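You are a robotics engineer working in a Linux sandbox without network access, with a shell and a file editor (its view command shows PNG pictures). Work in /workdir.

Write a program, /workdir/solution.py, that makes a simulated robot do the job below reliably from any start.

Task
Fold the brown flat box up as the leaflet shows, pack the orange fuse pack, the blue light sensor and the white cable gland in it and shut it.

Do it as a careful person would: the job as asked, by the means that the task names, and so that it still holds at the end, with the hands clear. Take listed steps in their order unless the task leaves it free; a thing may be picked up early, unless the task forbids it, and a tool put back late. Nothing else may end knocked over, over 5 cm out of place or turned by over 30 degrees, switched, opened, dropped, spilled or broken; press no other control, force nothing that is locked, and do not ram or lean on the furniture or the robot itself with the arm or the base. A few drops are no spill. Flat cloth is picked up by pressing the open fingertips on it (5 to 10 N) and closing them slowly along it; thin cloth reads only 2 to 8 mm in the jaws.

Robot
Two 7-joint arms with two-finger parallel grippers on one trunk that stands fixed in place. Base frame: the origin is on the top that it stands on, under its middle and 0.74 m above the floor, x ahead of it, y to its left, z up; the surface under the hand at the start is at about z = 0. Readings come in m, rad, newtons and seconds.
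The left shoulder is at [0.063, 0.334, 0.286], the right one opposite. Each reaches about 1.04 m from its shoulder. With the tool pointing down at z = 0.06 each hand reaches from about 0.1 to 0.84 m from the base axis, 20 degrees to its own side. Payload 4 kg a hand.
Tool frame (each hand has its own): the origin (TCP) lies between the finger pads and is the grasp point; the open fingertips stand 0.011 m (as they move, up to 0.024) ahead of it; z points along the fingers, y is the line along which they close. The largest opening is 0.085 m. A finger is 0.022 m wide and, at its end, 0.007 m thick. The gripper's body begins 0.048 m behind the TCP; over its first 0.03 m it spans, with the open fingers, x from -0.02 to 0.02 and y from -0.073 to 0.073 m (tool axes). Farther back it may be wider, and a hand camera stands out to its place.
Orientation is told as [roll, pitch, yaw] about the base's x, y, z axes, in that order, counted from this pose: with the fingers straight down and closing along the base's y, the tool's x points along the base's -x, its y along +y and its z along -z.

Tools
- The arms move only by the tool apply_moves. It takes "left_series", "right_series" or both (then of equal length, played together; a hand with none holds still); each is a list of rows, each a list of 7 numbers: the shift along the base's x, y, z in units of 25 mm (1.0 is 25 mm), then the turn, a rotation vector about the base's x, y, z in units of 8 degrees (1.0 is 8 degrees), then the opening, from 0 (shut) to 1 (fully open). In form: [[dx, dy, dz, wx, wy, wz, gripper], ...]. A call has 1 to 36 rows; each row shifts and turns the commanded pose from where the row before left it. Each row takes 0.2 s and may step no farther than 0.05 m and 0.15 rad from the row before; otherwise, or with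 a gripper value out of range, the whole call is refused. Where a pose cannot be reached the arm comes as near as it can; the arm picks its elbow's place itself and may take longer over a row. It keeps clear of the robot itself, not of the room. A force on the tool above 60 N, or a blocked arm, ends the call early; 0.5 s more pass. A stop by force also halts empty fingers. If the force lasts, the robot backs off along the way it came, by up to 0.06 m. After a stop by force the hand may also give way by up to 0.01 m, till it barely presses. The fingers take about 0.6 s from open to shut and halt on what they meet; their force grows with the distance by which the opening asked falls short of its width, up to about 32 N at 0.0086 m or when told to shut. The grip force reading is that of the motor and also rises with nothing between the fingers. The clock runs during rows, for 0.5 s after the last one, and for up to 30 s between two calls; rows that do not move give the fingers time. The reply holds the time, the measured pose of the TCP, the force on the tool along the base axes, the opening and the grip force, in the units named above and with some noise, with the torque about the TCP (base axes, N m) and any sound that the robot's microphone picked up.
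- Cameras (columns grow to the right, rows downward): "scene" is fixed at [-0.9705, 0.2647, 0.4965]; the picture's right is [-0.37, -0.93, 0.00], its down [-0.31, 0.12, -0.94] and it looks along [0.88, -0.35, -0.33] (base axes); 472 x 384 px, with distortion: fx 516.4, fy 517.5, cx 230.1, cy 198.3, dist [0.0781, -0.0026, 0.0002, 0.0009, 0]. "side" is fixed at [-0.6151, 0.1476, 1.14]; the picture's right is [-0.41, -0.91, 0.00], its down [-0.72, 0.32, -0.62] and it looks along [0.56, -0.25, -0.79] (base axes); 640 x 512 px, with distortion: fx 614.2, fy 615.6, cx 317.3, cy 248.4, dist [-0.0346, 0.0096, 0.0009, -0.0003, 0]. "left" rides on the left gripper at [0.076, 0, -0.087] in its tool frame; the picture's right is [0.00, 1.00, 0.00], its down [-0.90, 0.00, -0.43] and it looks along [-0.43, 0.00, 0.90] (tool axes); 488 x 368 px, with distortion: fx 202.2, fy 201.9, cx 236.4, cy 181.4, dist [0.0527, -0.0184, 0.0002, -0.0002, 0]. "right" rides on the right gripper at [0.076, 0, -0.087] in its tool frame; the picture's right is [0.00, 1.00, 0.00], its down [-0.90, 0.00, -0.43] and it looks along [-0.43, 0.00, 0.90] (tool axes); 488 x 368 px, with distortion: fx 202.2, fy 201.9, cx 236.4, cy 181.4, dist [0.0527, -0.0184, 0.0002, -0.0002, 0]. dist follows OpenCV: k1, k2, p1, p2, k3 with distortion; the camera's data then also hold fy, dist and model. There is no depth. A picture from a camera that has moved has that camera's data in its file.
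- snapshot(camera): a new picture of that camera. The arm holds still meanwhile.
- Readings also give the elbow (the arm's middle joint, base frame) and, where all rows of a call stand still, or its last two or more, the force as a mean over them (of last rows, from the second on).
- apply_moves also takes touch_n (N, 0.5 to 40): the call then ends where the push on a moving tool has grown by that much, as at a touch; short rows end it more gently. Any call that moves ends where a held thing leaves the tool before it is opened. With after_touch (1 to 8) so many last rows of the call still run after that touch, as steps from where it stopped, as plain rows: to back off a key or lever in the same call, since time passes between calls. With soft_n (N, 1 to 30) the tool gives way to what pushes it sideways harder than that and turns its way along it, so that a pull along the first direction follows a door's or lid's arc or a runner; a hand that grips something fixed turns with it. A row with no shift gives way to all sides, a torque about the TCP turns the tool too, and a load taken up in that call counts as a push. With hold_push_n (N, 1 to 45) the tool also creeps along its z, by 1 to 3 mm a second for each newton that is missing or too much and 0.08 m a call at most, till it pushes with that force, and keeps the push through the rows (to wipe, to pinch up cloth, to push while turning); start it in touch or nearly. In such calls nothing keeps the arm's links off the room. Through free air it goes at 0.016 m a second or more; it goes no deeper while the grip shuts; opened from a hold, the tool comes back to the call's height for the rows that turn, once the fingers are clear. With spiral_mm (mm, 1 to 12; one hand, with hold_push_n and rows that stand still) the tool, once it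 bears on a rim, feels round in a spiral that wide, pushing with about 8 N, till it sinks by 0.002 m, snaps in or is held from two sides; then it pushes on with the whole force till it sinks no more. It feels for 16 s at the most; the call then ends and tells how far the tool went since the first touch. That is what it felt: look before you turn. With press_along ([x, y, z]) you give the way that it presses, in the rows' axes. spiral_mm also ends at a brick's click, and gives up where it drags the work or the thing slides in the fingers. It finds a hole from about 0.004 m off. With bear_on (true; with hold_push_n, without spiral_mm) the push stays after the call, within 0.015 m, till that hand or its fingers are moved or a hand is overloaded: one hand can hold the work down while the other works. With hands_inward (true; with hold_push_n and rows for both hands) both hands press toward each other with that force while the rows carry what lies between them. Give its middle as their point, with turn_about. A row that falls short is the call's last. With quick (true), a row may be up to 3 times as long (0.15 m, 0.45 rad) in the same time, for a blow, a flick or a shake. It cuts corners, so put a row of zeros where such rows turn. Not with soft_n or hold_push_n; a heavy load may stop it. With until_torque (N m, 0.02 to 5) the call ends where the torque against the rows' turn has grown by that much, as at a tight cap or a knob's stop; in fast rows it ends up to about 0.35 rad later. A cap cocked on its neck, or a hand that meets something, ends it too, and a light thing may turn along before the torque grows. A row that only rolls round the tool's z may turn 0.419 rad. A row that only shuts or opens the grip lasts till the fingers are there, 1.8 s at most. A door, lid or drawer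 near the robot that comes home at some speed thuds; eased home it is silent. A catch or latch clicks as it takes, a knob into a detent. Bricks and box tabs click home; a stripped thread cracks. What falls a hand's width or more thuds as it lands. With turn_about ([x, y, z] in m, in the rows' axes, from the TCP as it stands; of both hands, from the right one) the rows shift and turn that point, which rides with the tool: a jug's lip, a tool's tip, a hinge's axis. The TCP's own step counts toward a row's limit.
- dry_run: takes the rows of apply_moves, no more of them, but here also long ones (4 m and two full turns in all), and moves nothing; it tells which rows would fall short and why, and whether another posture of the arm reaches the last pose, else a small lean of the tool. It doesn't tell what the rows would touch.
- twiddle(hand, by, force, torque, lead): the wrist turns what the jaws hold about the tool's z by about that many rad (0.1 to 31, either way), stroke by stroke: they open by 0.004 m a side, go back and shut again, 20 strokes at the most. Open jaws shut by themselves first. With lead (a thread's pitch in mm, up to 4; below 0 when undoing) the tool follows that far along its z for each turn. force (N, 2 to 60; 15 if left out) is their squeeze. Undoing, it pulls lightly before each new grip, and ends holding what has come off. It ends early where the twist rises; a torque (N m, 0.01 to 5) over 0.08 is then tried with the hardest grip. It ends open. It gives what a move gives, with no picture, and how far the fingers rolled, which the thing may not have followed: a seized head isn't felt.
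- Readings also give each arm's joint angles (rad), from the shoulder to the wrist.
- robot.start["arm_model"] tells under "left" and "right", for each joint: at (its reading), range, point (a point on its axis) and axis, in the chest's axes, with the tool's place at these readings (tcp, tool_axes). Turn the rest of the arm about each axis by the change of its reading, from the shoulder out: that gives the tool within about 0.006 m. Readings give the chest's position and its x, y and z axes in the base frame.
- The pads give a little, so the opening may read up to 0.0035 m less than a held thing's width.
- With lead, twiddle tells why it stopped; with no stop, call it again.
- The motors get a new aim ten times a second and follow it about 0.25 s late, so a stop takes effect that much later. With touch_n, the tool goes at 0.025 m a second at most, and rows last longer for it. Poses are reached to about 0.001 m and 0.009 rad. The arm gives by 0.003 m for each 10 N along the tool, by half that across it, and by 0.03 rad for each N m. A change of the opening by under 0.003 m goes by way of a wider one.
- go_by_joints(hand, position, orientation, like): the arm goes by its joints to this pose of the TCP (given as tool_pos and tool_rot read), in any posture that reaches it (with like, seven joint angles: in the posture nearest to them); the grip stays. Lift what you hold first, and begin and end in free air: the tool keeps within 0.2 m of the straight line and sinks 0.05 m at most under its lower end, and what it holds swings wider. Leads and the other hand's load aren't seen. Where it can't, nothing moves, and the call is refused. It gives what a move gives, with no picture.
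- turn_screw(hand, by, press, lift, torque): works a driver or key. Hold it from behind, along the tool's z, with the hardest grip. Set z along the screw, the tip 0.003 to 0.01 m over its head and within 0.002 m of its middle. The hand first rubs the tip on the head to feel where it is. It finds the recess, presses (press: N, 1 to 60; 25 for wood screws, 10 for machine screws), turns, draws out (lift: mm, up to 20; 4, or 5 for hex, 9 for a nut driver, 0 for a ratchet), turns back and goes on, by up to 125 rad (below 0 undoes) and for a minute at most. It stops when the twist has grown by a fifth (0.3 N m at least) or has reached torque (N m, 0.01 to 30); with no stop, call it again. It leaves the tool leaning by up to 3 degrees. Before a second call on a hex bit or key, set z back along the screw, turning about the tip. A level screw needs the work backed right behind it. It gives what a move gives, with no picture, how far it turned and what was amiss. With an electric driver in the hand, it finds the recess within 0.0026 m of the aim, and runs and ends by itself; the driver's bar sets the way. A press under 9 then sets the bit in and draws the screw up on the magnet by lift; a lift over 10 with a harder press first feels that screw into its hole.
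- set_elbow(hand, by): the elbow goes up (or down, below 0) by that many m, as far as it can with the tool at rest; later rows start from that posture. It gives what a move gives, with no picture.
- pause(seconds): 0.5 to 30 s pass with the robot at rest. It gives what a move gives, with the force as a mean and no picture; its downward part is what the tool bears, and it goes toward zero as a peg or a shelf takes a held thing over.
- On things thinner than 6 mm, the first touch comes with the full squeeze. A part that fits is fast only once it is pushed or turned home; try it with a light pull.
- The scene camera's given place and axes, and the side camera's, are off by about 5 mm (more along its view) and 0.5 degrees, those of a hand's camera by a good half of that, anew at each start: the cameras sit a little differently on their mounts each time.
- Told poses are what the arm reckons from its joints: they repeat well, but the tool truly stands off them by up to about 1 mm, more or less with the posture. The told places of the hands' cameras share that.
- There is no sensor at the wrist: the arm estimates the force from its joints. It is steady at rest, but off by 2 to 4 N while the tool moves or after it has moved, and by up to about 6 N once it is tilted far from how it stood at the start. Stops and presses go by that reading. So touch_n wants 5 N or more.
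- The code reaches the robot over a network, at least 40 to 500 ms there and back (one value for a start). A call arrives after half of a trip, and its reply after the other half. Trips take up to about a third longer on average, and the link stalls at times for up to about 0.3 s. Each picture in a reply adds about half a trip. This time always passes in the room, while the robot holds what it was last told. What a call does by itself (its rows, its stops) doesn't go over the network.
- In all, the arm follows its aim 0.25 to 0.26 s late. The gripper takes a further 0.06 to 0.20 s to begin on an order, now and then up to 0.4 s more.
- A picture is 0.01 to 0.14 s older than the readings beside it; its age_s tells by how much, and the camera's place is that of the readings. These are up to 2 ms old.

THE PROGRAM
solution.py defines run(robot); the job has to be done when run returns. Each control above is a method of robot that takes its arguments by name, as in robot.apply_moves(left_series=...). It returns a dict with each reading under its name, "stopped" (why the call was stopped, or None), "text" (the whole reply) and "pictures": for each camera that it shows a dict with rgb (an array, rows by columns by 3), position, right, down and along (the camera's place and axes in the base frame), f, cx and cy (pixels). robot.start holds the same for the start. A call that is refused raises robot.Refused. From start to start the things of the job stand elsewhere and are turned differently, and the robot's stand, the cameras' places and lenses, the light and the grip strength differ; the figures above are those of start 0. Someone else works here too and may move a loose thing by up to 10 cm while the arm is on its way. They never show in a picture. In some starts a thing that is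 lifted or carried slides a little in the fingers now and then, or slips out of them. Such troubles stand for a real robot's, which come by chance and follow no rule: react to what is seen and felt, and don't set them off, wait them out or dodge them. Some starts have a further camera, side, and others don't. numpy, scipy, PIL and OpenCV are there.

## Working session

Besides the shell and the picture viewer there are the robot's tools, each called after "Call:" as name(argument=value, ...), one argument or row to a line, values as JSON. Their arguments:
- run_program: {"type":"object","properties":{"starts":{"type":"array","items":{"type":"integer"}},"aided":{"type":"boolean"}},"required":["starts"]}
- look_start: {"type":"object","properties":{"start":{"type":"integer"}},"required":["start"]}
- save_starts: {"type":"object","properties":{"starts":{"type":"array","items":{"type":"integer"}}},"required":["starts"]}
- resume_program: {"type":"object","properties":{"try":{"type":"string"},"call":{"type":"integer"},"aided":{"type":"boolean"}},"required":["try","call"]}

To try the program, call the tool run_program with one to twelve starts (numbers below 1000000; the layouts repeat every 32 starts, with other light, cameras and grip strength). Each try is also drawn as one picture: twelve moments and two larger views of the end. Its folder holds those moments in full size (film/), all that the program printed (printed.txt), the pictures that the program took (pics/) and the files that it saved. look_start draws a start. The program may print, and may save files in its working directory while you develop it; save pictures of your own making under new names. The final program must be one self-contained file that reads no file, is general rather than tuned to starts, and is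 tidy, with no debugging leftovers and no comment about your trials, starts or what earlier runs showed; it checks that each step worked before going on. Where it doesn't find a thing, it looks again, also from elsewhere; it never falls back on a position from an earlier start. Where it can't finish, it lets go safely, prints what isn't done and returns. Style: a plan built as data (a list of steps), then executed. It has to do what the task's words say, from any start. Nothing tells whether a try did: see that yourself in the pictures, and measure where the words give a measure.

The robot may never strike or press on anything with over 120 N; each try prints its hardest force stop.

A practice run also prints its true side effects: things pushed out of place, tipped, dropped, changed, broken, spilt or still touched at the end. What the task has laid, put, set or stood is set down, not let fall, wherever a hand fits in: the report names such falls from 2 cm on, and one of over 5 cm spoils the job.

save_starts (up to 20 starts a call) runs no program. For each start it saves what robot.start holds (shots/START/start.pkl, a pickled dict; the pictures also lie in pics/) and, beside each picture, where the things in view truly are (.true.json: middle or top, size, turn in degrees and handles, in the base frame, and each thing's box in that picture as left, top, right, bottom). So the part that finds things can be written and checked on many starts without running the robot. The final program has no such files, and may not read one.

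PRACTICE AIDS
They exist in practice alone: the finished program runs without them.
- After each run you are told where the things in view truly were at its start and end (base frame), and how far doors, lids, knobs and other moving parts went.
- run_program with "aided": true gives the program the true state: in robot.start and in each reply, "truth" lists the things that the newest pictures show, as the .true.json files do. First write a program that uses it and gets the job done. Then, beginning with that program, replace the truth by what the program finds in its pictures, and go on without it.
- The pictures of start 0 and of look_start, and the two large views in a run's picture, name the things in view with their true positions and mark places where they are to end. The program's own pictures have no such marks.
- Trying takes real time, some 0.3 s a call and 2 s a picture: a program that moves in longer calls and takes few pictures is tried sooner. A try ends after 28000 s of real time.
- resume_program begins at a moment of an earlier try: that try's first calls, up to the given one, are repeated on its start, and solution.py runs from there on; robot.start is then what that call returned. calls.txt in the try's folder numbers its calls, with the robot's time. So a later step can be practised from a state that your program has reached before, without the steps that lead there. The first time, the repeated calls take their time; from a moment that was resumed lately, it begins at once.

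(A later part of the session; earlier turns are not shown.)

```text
truly, at the end (base frame, m): brown flat box middle [0.467, -0.34, 0.002], turned 31.0 degrees; orange fuse pack middle [0.428, -0.373, 0.012], turned 35.0 degrees; brown flat box inside top [0.466, -0.338, 0.003], turned 31.0 degrees; blue light sensor middle [0.509, -0.32, 0.012], turned -148.0 degrees; white cable gland middle [0.475, -0.289, 0.013], turned -54.0 degrees; brown flat box wall top middle [0.507, -0.407, 0.053], turned to 89.5 degrees (shut 90.0, open 0.0); brown flat box front wall middle [0.509, -0.41, 0.027], turned to 89.4 degrees (shut 90.0, open 0.0); brown flat box inner wall middle [0.505, -0.404, 0.028], turned to 89.7 degrees (shut 90.0, open 0.0); brown flat box lid flap middle [0.503, -0.4, 0.027], turned to 85.7 degrees (shut 90.0, open 0.0); brown flat box lid middle [0.463, -0.334, 0.05], turned to 94.0 degrees (shut 90.0, open 0.0); brown flat box back wall middle [0.424, -0.269, 0.027], turned to 87.7 degrees (shut 90.0, open 0.0); brown flat box left front ear middle [0.449, -0.441, 0.027], turned to 89.6 degrees (shut 90.0, open 0.0); brown flat box right front ear middle [0.565, -0.372, 0.027], turned to 89.6 degrees (shut 90.0, open 0.0); brown flat box left back ear middle [0.368, -0.307, 0.027], turned to 89.5 degrees (shut 90.0, open 0.0); brown flat box right back ear middle [0.485, -0.237, 0.027], turned to 89.5 degrees (shut 90.0, open 0.0); brown flat box left lid wing middle [0.388, -0.382, 0.031], turned to 98.4 degrees (shut 90.0, open 0.0)
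truly, parts that move: brown flat box right back ear turns from 90 (shut) to 0 (open) degrees: 0 at the start, -27.8 to 146.8 on the way, 89.5 at the end; brown flat box right side turns from 90 (shut) to 0 (open) degrees: 0 at the start, 0 to 148.1 on the way, 89.1 at the end; brown flat box right lid wing turns from 90 (shut) to 0 (open) degrees: 0 at the start, 0 to 168.3 on the way, 98.3 at the end; brown flat box inner wall turns from 90 (shut) to 0 (open) degrees: -0 at the start, -0 to 103.9 on the way, 89.7 at the end; brown flat box wall top turns from 90 (shut) to 0 (open) degrees: -0 at the start, -0 to 98.3 on the way, 89.5 at the end; brown flat box left front ear turns from 90 (shut) to 0 (open) degrees: -0 at the start, -40.1 to 146.3 on the way, 89.6 at the end; brown flat box front wall turns from 90 (shut) to 0 (open) degrees: -0 at the start, -0.1 to 90.7 on the way, 89.4 at the end; brown flat box right front ear turns from 90 (shut) to 0 (open) degrees: -0 at the start, -27.7 to 148.2 on the way, 89.6 at the end
done: fold the sides up
done: turn the left back ear in
done: turn the right back ear in
done: turn the left front ear in
done: turn the right front ear in
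done: crease the front wall
done: roll the inner wall in and lock its tabs
done: see that the left back ear is still in
done: see that the right back ear is still in
done: fold the lid's wings
done: fold the lid's flap
done: fold the back wall up
done: pack the orange fuse pack
done: pack the blue light sensor
done: pack the white cable gland
done: shut the lid

start 180: the program ran to its end; ended at 878 s after 421 calls; force stops 0; side effects: none; picture: runs/073_start180/film.png
truly, at the start (base frame, m): brown flat box middle [0.291, -0.391, 0.002], turned 18.0 degrees; orange fuse pack middle [0.509, -0.592, 0.009], turned -147.0 degrees; brown flat box inside top [0.291, -0.39, 0.003], turned 18.0 degrees; blue light sensor middle [0.608, -0.566, 0.009], turned -38.0 degrees; white cable gland middle [0.487, -0.492, 0.01], turned -65.0 degrees; leaflet middle [0.497, -0.092, 0.133], turned -59.0 degrees; brown flat box right lid wing middle [0.33, -0.154, 0.002], turned to 0.0 degrees (shut 90.0, open 0.0); brown flat box right back ear middle [0.373, -0.251, 0.002], turned to 0.0 degrees (shut 90.0, open 0.0); brown flat box lid middle [0.225, -0.193, 0.002], turned to 0.0 degrees (shut 90.0, open 0.0); brown flat box lid flap middle [0.194, -0.1, 0.002], turned to 0.0 degrees (shut 90.0, open 0.0); brown flat box right side middle [0.407, -0.353, 0.002], turned to 0.0 degrees (shut 90.0, open 0.0); brown flat box inner wall middle [0.343, -0.547, 0.002], turned to -0.0 degrees (shut 90.0, open 0.0); brown flat box back wall middle [0.257, -0.289, 0.002], turned to -0.0 degrees (shut 90.0, open 0.0); brown flat box wall top middle [0.334, -0.52, 0.002], turned to -0.0 degrees (shut 90.0, open 0.0); brown flat box front wall middle [0.325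, -0.493, 0.002], turned to -0.0 degrees (shut 90.0, open 0.0); brown flat box right front ear middle [0.441, -0.455, 0.002], turned to -0.0 degrees (shut 90.0, open 0.0)
truly, at the end (base frame, m): brown flat box middle [0.414, -0.378, 0.002], turned 27.0 degrees; orange fuse pack middle [0.38, -0.397, 0.012], turned -153.0 degrees; brown flat box inside top [0.413, -0.376, 0.003], turned 27.0 degrees; blue light sensor middle [0.459, -0.355, 0.012], turned 27.0 degrees; white cable gland middle [0.402, -0.339, 0.013], turned -63.0 degrees; brown flat box wall top middle [0.45, -0.448, 0.053], turned to 87.3 degrees (shut 90.0, open 0.0); brown flat box front wall middle [0.452, -0.451, 0.027], turned to 89.4 degrees (shut 90.0, open 0.0); brown flat box inner wall middle [0.449, -0.444, 0.028], turned to 91.9 degrees (shut 90.0, open 0.0); brown flat box lid middle [0.411, -0.372, 0.049], turned to 94.7 degrees (shut 90.0, open 0.0); brown flat box lid flap middle [0.447, -0.44, 0.025], turned to 85.0 degrees (shut 90.0, open 0.0); brown flat box back wall middle [0.376, -0.305, 0.027], turned to 87.7 degrees (shut 90.0, open 0.0); brown flat box left front ear middle [0.391, -0.478, 0.027], turned to 89.6 degrees (shut 90.0, open 0.0); brown flat box right front ear middle [0.51, -0.417, 0.027], turned to 89.6 degrees (shut 90.0, open 0.0); brown flat box left back ear middle [0.318, -0.34, 0.027], turned to 89.5 degrees (shut 90.0, open 0.0); brown flat box right back ear middle [0.438, -0.277, 0.027], turned to 89.5 degrees (shut 90.0, open 0.0); brown flat box left lid wing middle [0.333, -0.415, 0.03], turned to 97.7 degrees (shut 90.0, open 0.0)
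truly, parts that move: brown flat box right lid wing turns from 90 (shut) to 0 (open) degrees: 0 at the start, 0 to 168.1 on the way, 98.3 at the end; brown flat box right back ear turns from 90 (shut) to 0 (open) degrees: 0 at the start, -19.1 to 147 on the way, 89.5 at the end; brown flat box lid turns from 90 (shut) to 0 (open) degrees: 0 at the start, -0.6 to 94.7 on the way, 94.7 at the end; brown flat box lid flap turns from 90 (shut) to 0 (open) degrees: 0 at the start, 0 to 117.3 on the way, 85 at the end; brown flat box right side turns from 90 (shut) to 0 (open) degrees: 0 at the start, 0 to 144.8 on the way, 90 at the end; brown flat box inner wall turns from 90 (shut) to 0 (open) degrees: -0 at the start, -0 to 110.5 on the way, 91.9 at the end; brown flat box back wall turns from 90 (shut) to 0 (open) degrees: -0 at the start, -0.3 to 90.5 on the way, 87.7 at the end; brown flat box wall top turns from 90 (shut) to 0 (open) degrees: -0 at the start, -0 to 97.6 on the way, 87.3 at the end
done: fold the sides up
done: turn the left back ear in
done: turn the right back ear in
done: turn the left front ear in
done: turn the right front ear in
done: crease the front wall
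done: roll the inner wall in and lock its tabs
done: see that the left back ear is still in
done: see that the right back ear is still in
done: fold the lid's wings
done: fold the lid's flap
done: fold the back wall up
done: pack the orange fuse pack
done: pack the blue light sensor
done: pack the white cable gland
done: shut the lid

start 181: the program ran to its end; ended at 962 s after 452 calls; force stops 0; side effects: none; picture: runs/073_start181/film.png
truly, at the start (base frame, m): brown flat box middle [0.184, -0.015, 0.002], turned -177.0 degrees; orange fuse pack middle [0.264, 0.251, 0.009], turned -97.0 degrees; brown flat box inside top [0.184, -0.017, 0.003], turned -177.0 degrees; blue light sensor middle [0.311, 0.338, 0.009], turned -70.0 degrees; white cable gland middle [0.159, 0.192, 0.01], turned 142.0 degrees; brown flat box left side middle [0.306, -0.008, 0.002], turned to 0.0 degrees (shut 90.0, open 0.0); brown flat box left front ear middle [0.299, 0.1, 0.002], turned to -0.0 degrees (shut 90.0, open 0.0); brown flat box left back ear middle [0.312, -0.114, 0.002], turned to 0.0 degrees (shut 90.0, open 0.0); brown flat box front wall middle [0.177, 0.092, 0.002], turned to -0.0 degrees (shut 90.0, open 0.0); brown flat box wall top middle [0.176, 0.121, 0.002], turned to -0.0 degrees (shut 90.0, open 0.0); brown flat box inner wall middle [0.174, 0.149, 0.002], turned to -0.0 degrees (shut 90.0, open 0.0); brown flat box back wall middle [0.19, -0.122, 0.002], turned to -0.0 degrees (shut 90.0, open 0.0); brown flat box left lid wing middle [0.308, -0.22, 0.002], turned to 0.0 degrees (shut 90.0, open 0.0); brown flat box right side middle [0.062, -0.022, 0.002], turned to 0.0 degrees (shut 90.0, open 0.0); brown flat box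 lid middle [0.196, -0.224, 0.002], turned to 0.0 degrees (shut 90.0, open 0.0); brown flat box right front ear middle [0.056, 0.085, 0.002], turned to -0.0 degrees (shut 90.0, open 0.0)
truly, at the end (base frame, m): brown flat box middle [0.274, -0.167, 0.002], turned 172.0 degrees; orange fuse pack middle [0.314, -0.17, 0.012], turned -7.0 degrees; brown flat box inside top [0.274, -0.169, 0.003], turned 172.0 degrees; blue light sensor middle [0.241, -0.157, 0.012], turned -9.0 degrees; white cable gland middle [0.269, -0.202, 0.013], turned -99.0 degrees; brown flat box wall top middle [0.285, -0.09, 0.052], turned to 92.0 degrees (shut 90.0, open 0.0); brown flat box lid middle [0.273, -0.174, 0.053], turned to 92.4 degrees (shut 90.0, open 0.0); brown flat box front wall middle [0.286, -0.086, 0.027], turned to 89.4 degrees (shut 90.0, open 0.0); brown flat box lid flap middle [0.284, -0.098, 0.031], turned to 87.2 degrees (shut 90.0, open 0.0); brown flat box inner wall middle [0.285, -0.093, 0.027], turned to 87.2 degrees (shut 90.0, open 0.0); brown flat box back wall middle [0.262, -0.249, 0.027], turned to 87.5 degrees (shut 90.0, open 0.0); brown flat box left back ear middle [0.33, -0.255, 0.027], turned to 89.4 degrees (shut 90.0, open 0.0); brown flat box left front ear middle [0.352, -0.099, 0.027], turned to 89.6 degrees (shut 90.0, open 0.0); brown flat box right front ear middle [0.219, -0.08, 0.027], turned to 89.6 degrees (shut 90.0, open 0.0); brown flat box right back ear middle [0.196, -0.235, 0.027], turned to 89.5 degrees (shut 90.0, open 0.0); brown flat box left lid wing middle [0.362, -0.184, 0.033], turned to 97.4 degrees (shut 90.0, open 0.0)
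truly, parts that move: brown flat box left side turns from 90 (shut) to 0 (open) degrees: 0 at the start, 0 to 150.3 on the way, 89.4 at the end; brown flat box left front ear turns from 90 (shut) to 0 (open) degrees: -0 at the start, -34.4 to 147.6 on the way, 89.6 at the end; brown flat box left back ear turns from 90 (shut) to 0 (open) degrees: 0 at the start, -34.8 to 147.8 on the way, 89.4 at the end; brown flat box front wall turns from 90 (shut) to 0 (open) degrees: -0 at the start, -0.1 to 90.8 on the way, 89.4 at the end; brown flat box wall top turns from 90 (shut) to 0 (open) degrees: -0 at the start, -0 to 98.3 on the way, 92 at the end; brown flat box inner wall turns from 90 (shut) to 0 (open) degrees: -0 at the start, -0 to 108.7 on the way, 87.2 at the end; brown flat box back wall turns from 90 (shut) to 0 (open) degrees: -0 at the start, -0.1 to 90.5 on the way, 87.5 at the end; brown flat box left lid wing turns from 90 (shut) to 0 (open) degrees: 0 at the start, 0 to 166.6 on the way, 97.4 at the end
done: fold the sides up
done: turn the left back ear in
done: turn the right back ear in
done: turn the left front ear in
done: turn the right front ear in
done: crease the front wall
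done: roll the inner wall in and lock its tabs
done: see that the left back ear is still in
done: see that the right back ear is still in
fold the lid's wings: not yet as it should be
done: fold the lid's wings
done: fold the lid's flap
done: fold the back wall up
done: pack the orange fuse pack
done: pack the blue light sensor
moving the white cable gland: stopped in row 20 (right hand): the held thing left the tool; the commanded pose is now the measured one
done: pack the white cable gland
done: shut the lid

start 182: the program ran to its end; ended at 1166 s after 526 calls; force stops 0; side effects: kit box on the floor; picture: runs/073_start182/film.png
truly, at the start (base frame, m): brown flat box middle [0.212, -0.179, 0.002], turned -179.0 degrees; orange fuse pack middle [0.196, 0.08, 0.009], turned -15.0 degrees; brown flat box inside top [0.212, -0.181, 0.003], turned -179.0 degrees; blue light sensor middle [0.245, 0.247, 0.009], turned -128.0 degrees; white cable gland middle [0.145, 0.188, 0.01], turned 135.0 degrees; brown flat box left side middle [0.334, -0.178, 0.002], turned to 0.0 degrees (shut 90.0, open 0.0); brown flat box left back ear middle [0.335, -0.284, 0.002], turned to 0.0 degrees (shut 90.0, open 0.0); brown flat box left front ear middle [0.333, -0.07, 0.002], turned to -0.0 degrees (shut 90.0, open 0.0); brown flat box left lid wing middle [0.326, -0.39, 0.002], turned to 0.0 degrees (shut 90.0, open 0.0); brown flat box back wall middle [0.213, -0.286, 0.002], turned to -0.0 degrees (shut 90.0, open 0.0); brown flat box front wall middle [0.211, -0.072, 0.002], turned to -0.0 degrees (shut 90.0, open 0.0); brown flat box wall top middle [0.21, -0.043, 0.002], turned to -0.0 degrees (shut 90.0, open 0.0); brown flat box inner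 wall middle [0.21, -0.014, 0.002], turned to -0.0 degrees (shut 90.0, open 0.0); brown flat box lid middle [0.215, -0.388, 0.002], turned to 0.0 degrees (shut 90.0, open 0.0)
truly, at the end (base frame, m): brown flat box middle [0.783, -0.142, -0.723], turned -179.0 degrees; orange fuse pack middle [0.282, 0.353, 0.009], turned -15.0 degrees; brown flat box inside top [0.784, -0.144, -0.722], turned -179.0 degrees; blue light sensor middle [0.248, -0.694, 0.009], turned -129.0 degrees; white cable gland middle [0.254, -0.404, 0.01], turned 139.0 degrees
truly, parts that move: brown flat box left side turns from 90 (shut) to 0 (open) degrees: 0 at the start, 0 to 151.5 on the way, 91.3 at the end; brown flat box left back ear turns from 90 (shut) to 0 (open) degrees: 0 at the start, -39.2 to 156.4 on the way, 90.9 at the end; brown flat box left front ear turns from 90 (shut) to 0 (open) degrees: -0 at the start, -38.8 to 146.1 on the way, 89.6 at the end; brown flat box left lid wing turns from 90 (shut) to 0 (open) degrees: 0 at the start, 0 to 141.6 on the way, 104.7 at the end; brown flat box back wall turns from 90 (shut) to 0 (open) degrees: -0 at the start, -2.8 to 0.4 on the way, -2.4 at the end; brown flat box front wall turns from 90 (shut) to 0 (open) degrees: -0 at the start, -0.1 to 91.6 on the way, 89.4 at the end; brown flat box wall top turns from 90 (shut) to 0 (open) degrees: -0 at the start, -0 to 98.3 on the way, 90.3 at the end; brown flat box inner wall turns from 90 (shut) to 0 (open) degrees: -0 at the start, -0 to 107.8 on the way, 88.9 at the end
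done: fold the sides up
done: turn the left back ear in
done: turn the right back ear in
done: turn the left front ear in
done: turn the right front ear in
done: crease the front wall
done: roll the inner wall in and lock its tabs
done: see that the left back ear is still in
done: see that the right back ear is still in
fold the lid's wings: not yet as it should be
fold the lid's wings: not yet as it should be
fold the lid's wings: the box cannot be made out
fold the lid's wings: not yet as it should be
fold the lid's wings: the box cannot be made out
fold the lid's wings: not yet as it should be
fold the lid's wings: the box cannot be made out
fold the lid's wings: not yet as it should be
fold the lid's wings: the box cannot be made out
fold the lid's wings: not yet as it should be
fold the lid's wings: the box cannot be made out
fold the lid's wings: not yet as it should be
fold the lid's wings: the box cannot be made out
fold the lid's wings: not yet as it should be
not done: fold the lid's wings; fold the lid's flap; fold the back wall up; pack the orange fuse pack; pack the blue light sensor; pack the white cable gland; shut the lid

start 183: the program ran to its end; ended at 882 s after 427 calls; force stops 0; side effects: none; picture: runs/073_start183/film.png
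truly, at the start (base frame, m): brown flat box middle [0.32, -0.384, 0.002], turned 59.0 degrees; orange fuse pack middle [0.469, -0.654, 0.009], turned 29.0 degrees; brown flat box inside top [0.319, -0.383, 0.003], turned 59.0 degrees; blue light sensor middle [0.322, -0.586, 0.009], turned 59.0 degrees; white cable gland middle [0.552, -0.447, 0.01], turned -48.0 degrees; leaflet middle [0.391, -0.058, 0.133], turned -47.0 degrees; brown flat box left front ear middle [0.348, -0.544, 0.002], turned to -0.0 degrees (shut 90.0, open 0.0); brown flat box left side middle [0.256, -0.488, 0.002], turned to 0.0 degrees (shut 90.0, open 0.0); brown flat box right side middle [0.384, -0.279, 0.002], turned to 0.0 degrees (shut 90.0, open 0.0); brown flat box right front ear middle [0.475, -0.336, 0.002], turned to -0.0 degrees (shut 90.0, open 0.0); brown flat box right back ear middle [0.293, -0.224, 0.002], turned to 0.0 degrees (shut 90.0, open 0.0); brown flat box left back ear middle [0.165, -0.432, 0.002], turned to 0.0 degrees (shut 90.0, open 0.0)
truly, at the end (base frame, m): brown flat box middle [0.367, -0.368, 0.002], turned 53.0 degrees; orange fuse pack middle [0.344, -0.407, 0.012], turned 54.0 degrees; brown flat box inside top [0.365, -0.367, 0.003], turned 53.0 degrees; blue light sensor middle [0.396, -0.337, 0.012], turned 52.0 degrees; white cable gland middle [0.336, -0.347, 0.013], turned -38.0 degrees; brown flat box wall top middle [0.429, -0.415, 0.053], turned to 90.8 degrees (shut 90.0, open 0.0); brown flat box front wall middle [0.432, -0.417, 0.027], turned to 89.4 degrees (shut 90.0, open 0.0); brown flat box inner wall middle [0.426, -0.413, 0.027], turned to 88.5 degrees (shut 90.0, open 0.0); brown flat box lid middle [0.361, -0.364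, 0.049], turned to 94.8 degrees (shut 90.0, open 0.0); brown flat box lid flap middle [0.423, -0.41, 0.025], turned to 84.9 degrees (shut 90.0, open 0.0); brown flat box back wall middle [0.301, -0.318, 0.027], turned to 87.7 degrees (shut 90.0, open 0.0); brown flat box left front ear middle [0.389, -0.469, 0.027], turned to 89.6 degrees (shut 90.0, open 0.0); brown flat box right front ear middle [0.47, -0.362, 0.027], turned to 89.6 degrees (shut 90.0, open 0.0); brown flat box right back ear middle [0.345, -0.267, 0.027], turned to 89.5 degrees (shut 90.0, open 0.0); brown flat box left back ear middle [0.263, -0.375, 0.027], turned to 89.5 degrees (shut 90.0, open 0.0); brown flat box right lid wing middle [0.417, -0.294, 0.03], turned to 98.7 degrees (shut 90.0, open 0.0)
truly, parts that move: brown flat box left front ear turns from 90 (shut) to 0 (open) degrees: -0 at the start, -36.8 to 145.5 on the way, 89.6 at the end; brown flat box left side turns from 90 (shut) to 0 (open) degrees: 0 at the start, 0 to 150.9 on the way, 89.7 at the end; brown flat box right side turns from 90 (shut) to 0 (open) degrees: 0 at the start, 0 to 148.3 on the way, 89.7 at the end; brown flat box right front ear turns from 90 (shut) to 0 (open) degrees: -0 at the start, -27.8 to 150.7 on the way, 89.6 at the end; brown flat box right back ear turns from 90 (shut) to 0 (open) degrees: 0 at the start, -27.8 to 149.5 on the way, 89.5 at the end; brown flat box left back ear turns from 90 (shut) to 0 (open) degrees: 0 at the start, -37.1 to 155.2 on the way, 89.5 at the end; brown flat box right lid wing turns from 90 (shut) to 0 (open) degrees: 0 at the start, -0.1 to 168.7 on the way, 98.7 at the end; brown flat box lid turns from 90 (shut) to 0 (open) degrees: 0 at the start, -0.8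 to 94.8 on the way, 94.8 at the end
done: fold the sides up
done: turn the left back ear in
done: turn the right back ear in
done: turn the left front ear in
done: turn the right front ear in
done: crease the front wall
done: roll the inner wall in and lock its tabs
done: see that the left back ear is still in
done: see that the right back ear is still in
done: fold the lid's wings
done: fold the lid's flap
done: fold the back wall up
done: pack the orange fuse pack
done: pack the blue light sensor
done: pack the white cable gland
done: shut the lid
```

View /workdir/runs/073_start182/film.png

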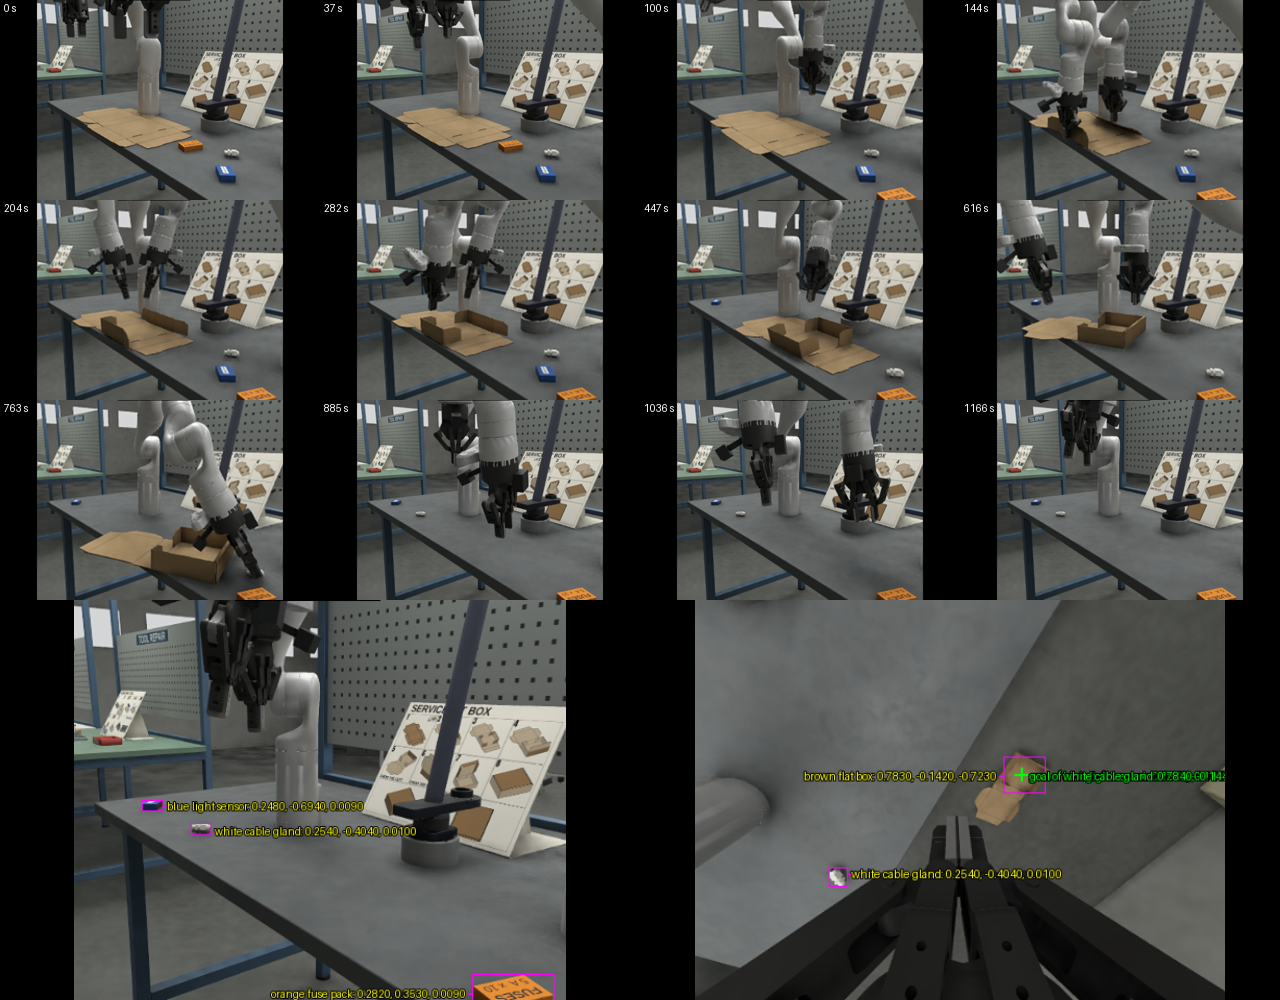

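```bash
cd /workdir && cat f_a.txt; ls runs/073_start182; ls runs/073_start182/pics | grep png | tail -75 | tr '\n' ' '; cat sheet; sed -n '1,3p' runs/073_start182/calls.txt | cut -c1-300
```

```text
0 OK {'park': 3, 'slide': 5, 'ease': np.float64(0.63)} {'joint': 23, 'room': 37, 'arms': 2} t=851 cpu=59
1 OK {'park': 2, 'slide': 5, 'ease': np.float64(0.73)} {'joint': 28, 'room': 39, 'arms': 31} t=825 cpu=135
2 OK {'park': 1, 'slide': 3, 'ease': np.float64(0.75)} {'joint': 23, 'room': 40, 'arms': 15} t=755 cpu=53
3 OK {'park': 2, 'slide': 3, 'ease': np.float64(0.46)} {'joint': 22, 'room': 32, 'arms': 19} t=803 cpu=77
4 OK {'park': 2, 'slide': 2, 'ease': np.float64(0.5)} {'joint': 17, 'room': 45, 'arms': 9} t=779 cpu=37
6 OK {'park': 1, 'slide': 3, 'ease': np.float64(0.7)} {'joint': 22, 'room': 39, 'arms': 16} t=772 cpu=53
7 OK {'park': 1, 'slide': 3, 'ease': np.float64(0.87)} {'joint': 26, 'room': 28, 'arms': 11} t=761 cpu=37
9 OK {'park': 3, 'slide': 4, 'ease': np.float64(0.32)} {'joint': 22, 'room': 45, 'arms': 21} t=830 cpu=44
10 OK {'park': 1, 'slide': 2, 'ease': np.float64(0.3)} {'joint': 14, 'room': 23, 'arms': 22} t=765 cpu=42
18 OK {'park': 2, 'slide': 2, 'ease': np.float64(0.33)} {'joint': 14, 'room': 23, 'arms': 25} t=770 cpu=39
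19 OK {'park': 3, 'slide': 3, 'ease': np.float64(0.33)} {'joint': 14, 'room': 29, 'arms': 19} t=801 cpu=45
20 OK {'park': 3, 'slide': 4, 'ease': np.float64(0.68)} {'joint': 23, 'room': 38, 'arms': 15} t=829 cpu=43
23 OK {'park': 3, 'slide': 3, 'ease': np.float64(0.5)} {'joint': 22, 'room': 40, 'arms': 6} t=815 cpu=39
24 OK {'park': 2, 'slide': 4, 'ease': np.float64(0.79)} {'joint': 24, 'room': 28, 'arms': 24} t=801 cpu=45
25 OK {'park': 2, 'slide': 3, 'ease': np.float64(0.66)} {'joint': 24, 'room': 36, 'arms': 23} t=781 cpu=39
26 OK {'park': 2, 'slide': 4, 'ease': np.float64(0.56)} {'joint': 9, 'room': 23, 'arms': 13} t=846 cpu=63
27 OK {'park': 3, 'slide': 3, 'ease': np.float64(0.78)} {'joint': 24, 'room': 33, 'arms': 24} t=809 cpu=30
28 OK {'park': 2, 'slide': 3, 'ease': np.float64(0.93)} {'joint': 25, 'room': 20, 'arms': 24} t=780 cpu=38
29 OK {'park': 2, 'slide': 3, 'ease': np.float64(0.81)} {'joint': 25, 'room': 24, 'arms': 32} t=804 cpu=45
30 OK {'park': 2, 'slide': 3, 'ease': np.float64(0.65)} {'joint': 22, 'room': 33, 'arms': 18} t=802 cpu=31
calls.txt
film
film.png
pics
printed.txt
solution.py
345_left.png 346_left.png 347_right.png 350_left.png 352_left.png 357_right.png 365_right.png 371_right.png 372_left.png 391_left.png 392_right.png 395_left.png 400_right.png 415_left.png 423_left.png 428_right.png 429_left.png 450_left.png 451_right.png 454_left.png 458_right.png 461_left.png 462_scene.png 463_side.png 467_right.png 469_right.png 470_left.png 471_right.png 473_right.png 476_left.png 483_right.png 484_scene.png 485_side.png 489_right.png 491_right.png 492_left.png 493_right.png 496_left.png 499_right.png 503_right.png 504_scene.png 505_side.png 509_right.png 511_right.png 512_left.png 513_right.png 516_left.png 520_right.png 524_right.png 525_scene.png 526_side.png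 530_right.png 532_right.png 533_left.png 534_right.png 537_left.png 540_right.png 543_right.png 544_scene.png 545_side.png 549_right.png 551_right.png 552_left.png 553_right.png 556_left.png 559_right.png 562_right.png 563_scene.png 564_side.png 568_right.png 570_right.png 571_left.png 572_right.png 575_left.png 578_right.png #!/usr/bin/env python3
import sys,glob,cv2,numpy as np
# sheet [cols] [scale] [pattern] [run]
cols=int(sys.argv[1]); sc=float(sys.argv[2]); pat=sys.argv[3] if len(sys.argv)>3 else '*'
d=sys.argv[4] if len(sys.argv)>4 else sorted(glob.glob('/workdir/runs/*'))[-1]
if not d.startswith('/'): d=glob.glob(f'/workdir/runs/{d}*')[0]
fs=sorted(f for p in pat.split(',') for f in glob.glob(f'{d}/pics/{p}.png') if '/000_' not in f or p.startswith('000'))
ims=[]
for f in fs:
    im=cv2.imread(f); im=cv2.resize(im,(int(488*sc),int(368*sc)),interpolation=cv2.INTER_CUBIC)
    cv2.putText(im,f.split('/')[-1][:-4],(4,16),0,0.55,(0,255,255),1); ims.append(im)
while len(ims)%cols: ims.append(np.zeros_like(ims[0]))
cv2.imwrite('/workdir/pics/s.png',np.vstack([np.hstack(ims[i:i+cols]) for i in range(0,len(ims),cols)])); print(d,len(fs))
1 1.3 s apply_moves
2 2.3 s apply_moves
3 7.9 s apply_moves
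```

```bash
cd /workdir && ./sheet 4 0.66 '35*,36*,37*,39*,40*,41*,42*,45*,461*' 073_start182; awk '$1>=345 && $1<=465' runs/073_start182/calls.txt | awk '{printf "%s:%s:%s ", $1,$2,substr($4,1,5)}'
```

```text
/workdir/runs/073_start182 19
345:736.2:go_by 346:738.1:go_by 347:738.2:snaps 348:749.9:go_by 349:753.0:go_by 350:757.1:go_by 351:758.5:apply 352:758.6:snaps 353:759.9:apply 354:763.3:apply 355:764.5:apply 356:772.3:apply 357:775.5:apply 358:776.7:apply 359:778.1:apply 360:779.3:apply 361:780.7:apply 362:782.3:apply 363:783.7:apply 364:786.6:go_by 365:787.8:apply 366:787.9:snaps 367:789.0:apply 368:790.2:apply 369:792.8:apply 370:794.0:apply 371:796.2:apply 372:797.4:apply 373:799.4:apply 374:799.5:snaps 375:801.1:apply 376:804.0:go_by 377:807.5:go_by 378:807.5:snaps 379:807.7:snaps 380:808.9:apply 381:810.1:apply 382:814.0:apply 383:817.6:apply 384:818.8:apply 385:819.8:apply 386:820.6:apply 387:823.2:apply 388:825.8:pause 389:828.2:apply 390:830.2:apply 391:834.8:apply 392:840.4:pause 393:842.9:apply 394:844.9:apply 395:849.5:apply 396:855.1:pause 397:857.5:apply 398:859.5:apply 399:859.6:snaps 400:859.8:snaps 401:862.4:go_by 402:864.4:go_by 403:864.5:snaps 404:868.3:go_by 405:870.3:go_by 406:873.0:go_by 407:873.1:snaps 408:883.7:go_by 409:884.9:apply 410:884.9:snaps 411:885.3:snaps 412:885.5:snaps 413:886.9:apply 414:888.1:go_by 415:890.5:go_by 416:890.6:snaps 417:901.2:go_by 418:901.3:snaps 419:905.6:snaps 420:905.8:snaps 421:909.5:go_by 422:909.6:snaps 423:913.4:go_by 424:916.9:go_by 425:917.0:snaps 426:926.3:go_by 427:929.8:go_by 428:931.8:go_by 429:934.6:go_by 430:935.8:apply 431:935.9:snaps 432:936.3:snaps 433:936.4:snaps 434:937.8:apply 435:939.6:go_by 436:942.4:go_by 437:942.5:snaps 438:952.8:go_by 439:952.9:snaps 440:957.3:snaps 441:957.5:snaps 442:960.9:go_by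 443:962.8:go_by 444:962.9:snaps 445:967.0:go_by 446:969.9:go_by 447:970.0:snaps 448:980.1:go_by 449:983.8:go_by 450:985.0:apply 451:985.0:snaps 452:985.4:snaps 453:985.5:snaps 454:986.9:apply 455:988.7:go_by 456:991.4:go_by 457:991.5:snaps 458:1002.0:go_by 459:1002.1:snaps 460:1006.8:snaps 461:1006.9:snaps 462:1010.2:go_by 463:1012.7:go_by 464:1012.8:snaps 465:1017.0:go_by 
```

View /workdir/pics/s.png

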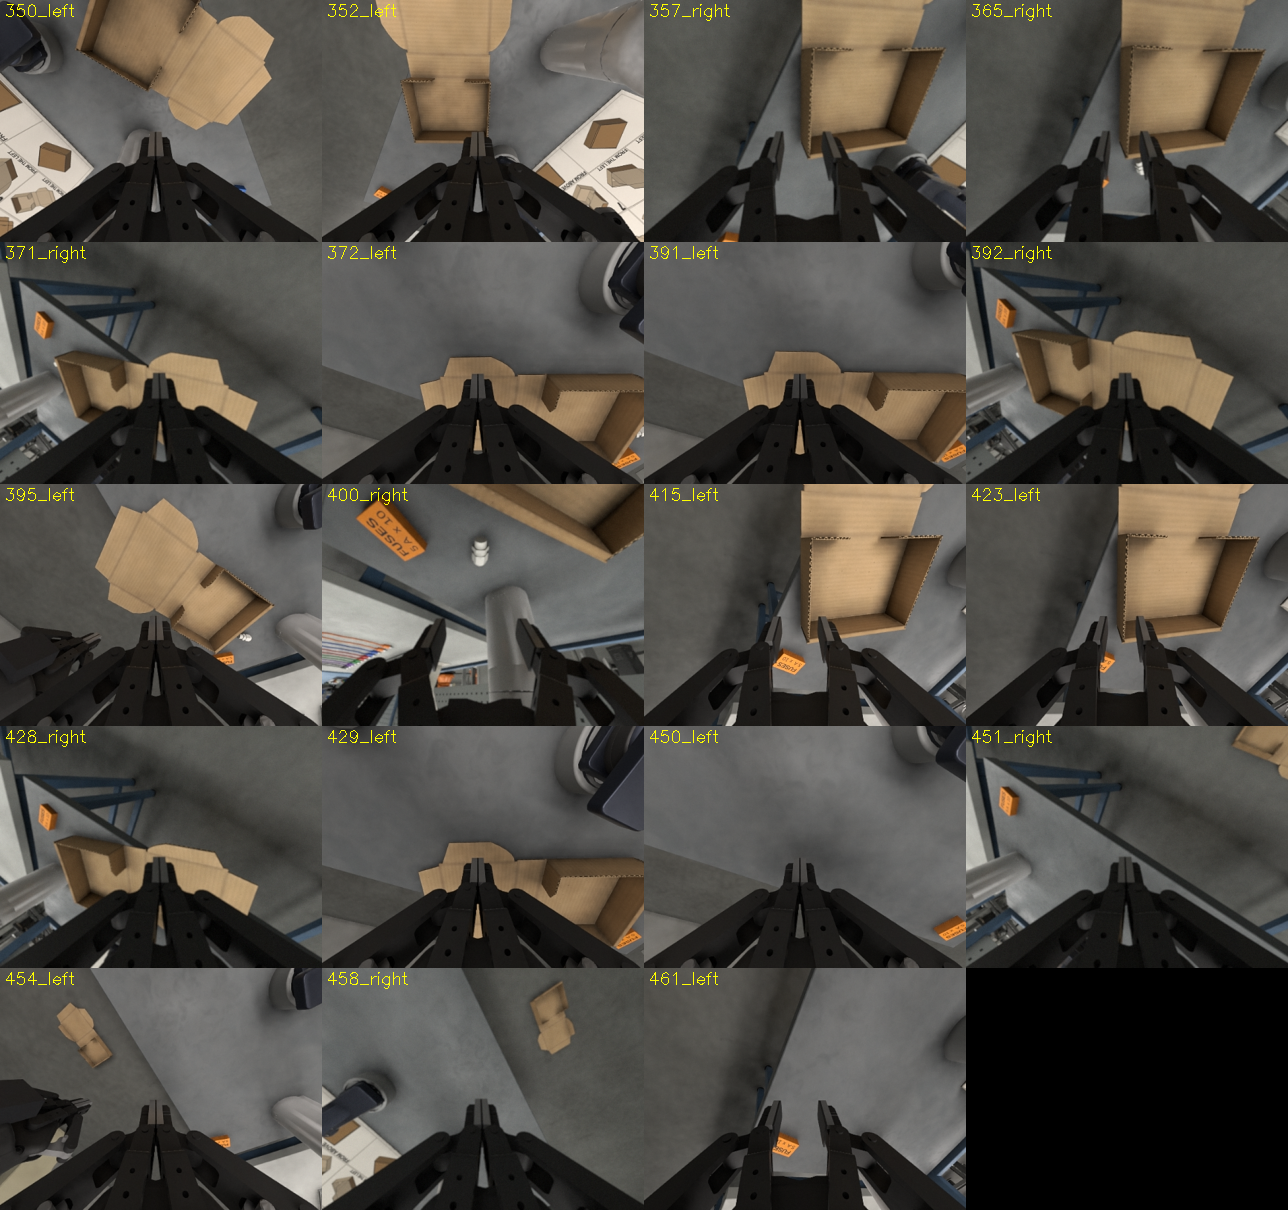

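```bash
cd /workdir && cat lset.py; cat l3.py; grep -n "^def \|^class " src/3_vision.py; ls runs/073_start182/pics | grep png | head -14 | tr '\n' ' '
```

```text
from vw import *
import sys
def runs():
    out=[]
    for run in sorted(os.listdir('runs')):
        f=f'runs/{run}/views.pkl'
        if os.path.exists(f):
            rec=pickle.load(open(f,'rb'))
            if sum(r['step']=='survey' for r in rec)>=7: out.append(run)
    return out
def get(run):
    if run=='069_start86':
        rec=pickle.load(open('runs/070_start86/views.pkl','rb'))
        files=['000_scene','000_right','000_left','000_side','008_left','011_left','015_right','018_right','019_scene','020_side']
        job=Job.__new__(Job); job.room=Room(); job.cameras={}; job.arms=Arms.__new__(Arms); job.arms.carrying=False; V=[]
        for r,f in zip(rec,files):
            p=json.load(open(f'runs/{run}/pics/{f}.json')); p['rgb']=np.array(Image.open(f'runs/{run}/pics/{f}.png').convert('RGB'))
            if r['name'] not in job.cameras: job.cameras[r['name']]=Camera(r['name'],p)
            job.arms.readings=r['readings']; V.append(job.view(r['name'],p)); V[-1].rec=r
    else: V=load(run)
    A=[v for v in V if v.rec['call']==0]; B=[v for v in V if v.rec['call']>0]
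    k=max(i for i,v in enumerate(B) if not v.camera.on_hand and i<8); B=B[:k+1]
    return A,B,ROOMS[int(run.split('start')[1].split('_')[0])%32]
if __name__=='__main__':
    np.set_printoptions(precision=0,suppress=True); C={}
    for run in runs()+['069_start86']:
        try: A,B,R=get(run)
        except Exception as e: print(run,'skip',repr(e)); continue
        p0=find_blank(A); p0=R['box'] if p0 is None else p0
        l0=find_leaflet(A,p0)
        for v in B: v.ignore_leaflet(l0)
        p=fit_box(B,R['box'],{},calibrate=True).place
        l1=find_leaflet(B,p)
        C[run]=dict(p0=p0,p=p,mounts={v.rec['name']:v.camera.mount for v in A})
        e=lambda l: None if l is None else np.r_[to_local(R['leaflet'],l*[1,1,0])[:2],wrap(l[2]-R['leaflet'][2])]
        print(run,len(A),len(B),e(l0),e(l1),flush=True)
    pickle.dump(C,open('lset.pkl','wb'))
from lset import *
from multiprocessing import Pool
import time
np.set_printoptions(precision=0,suppress=True)
C=pickle.load(open('lset.pkl','rb'))
def one(arg):
    run,side=arg; A,B,R=get(run); job=Job.__new__(Job); job.room=Room()
    if not side: A=[v for v in A if v.rec['name']!='side']; B=[v for v in B if v.rec['name']!='side']
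    e=lambda l,k: np.full(3,999) if l is None else np.r_[to_local(R[k],l*[1,1,0])[:2],wrap(l[2]-R[k][2])]
    job.place=C[run]['p0']; job.note_furniture(A); a=e(job.room.leaflet,'leaflet'),e(job.room.bench,'bench')
    for v in A: v.camera.mount=C[run]['mounts'][v.rec['name']]
    t=time.time(); job.place=C[run]['p']; job.note_furniture(A+B)
    b=e(job.room.leaflet,'leaflet'),e(job.room.bench,'bench')
    if max(np.abs(np.array(a+b)*[1,1,5]).max(1)/[60,90,35,35])>1: print(run,side,*a,'|',*b,round(time.time()-t),flush=True)
if __name__=='__main__':
    seen={}
    for run in C: seen[run.split('start')[1]]=run
    with Pool(2) as P: P.map(one,[(r,s) for r in seen.values() for s in (1,0)],1)
5:class Camera:
17:class View:
96:def climb(score, start, steps, rounds=4, reach=2):
106:def find_blank(views):
125:def find_leaflets(views, box):
169:def find_bench(views, leaflet, standing):
201:def outline_matches(view, frames, reach):
239:class Fit(NamedTuple):
247:def fit_box(views, place, angles, calibrate=False):
286:def seek_box(views, place, angles):
307:def locate_box(views, place, angles):
317:def measure_hinges(views, place, angles, names):
358:class Find(NamedTuple):
363:def part_pixels(view, name):
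375:def find_part(view, name):
000_left.png 000_right.png 000_scene.png 000_side.png 008_left.png 011_left.png 016_right.png 019_right.png 020_scene.png 021_side.png 025_left.png 043_left.png 056_left.png 061_right.png 
```

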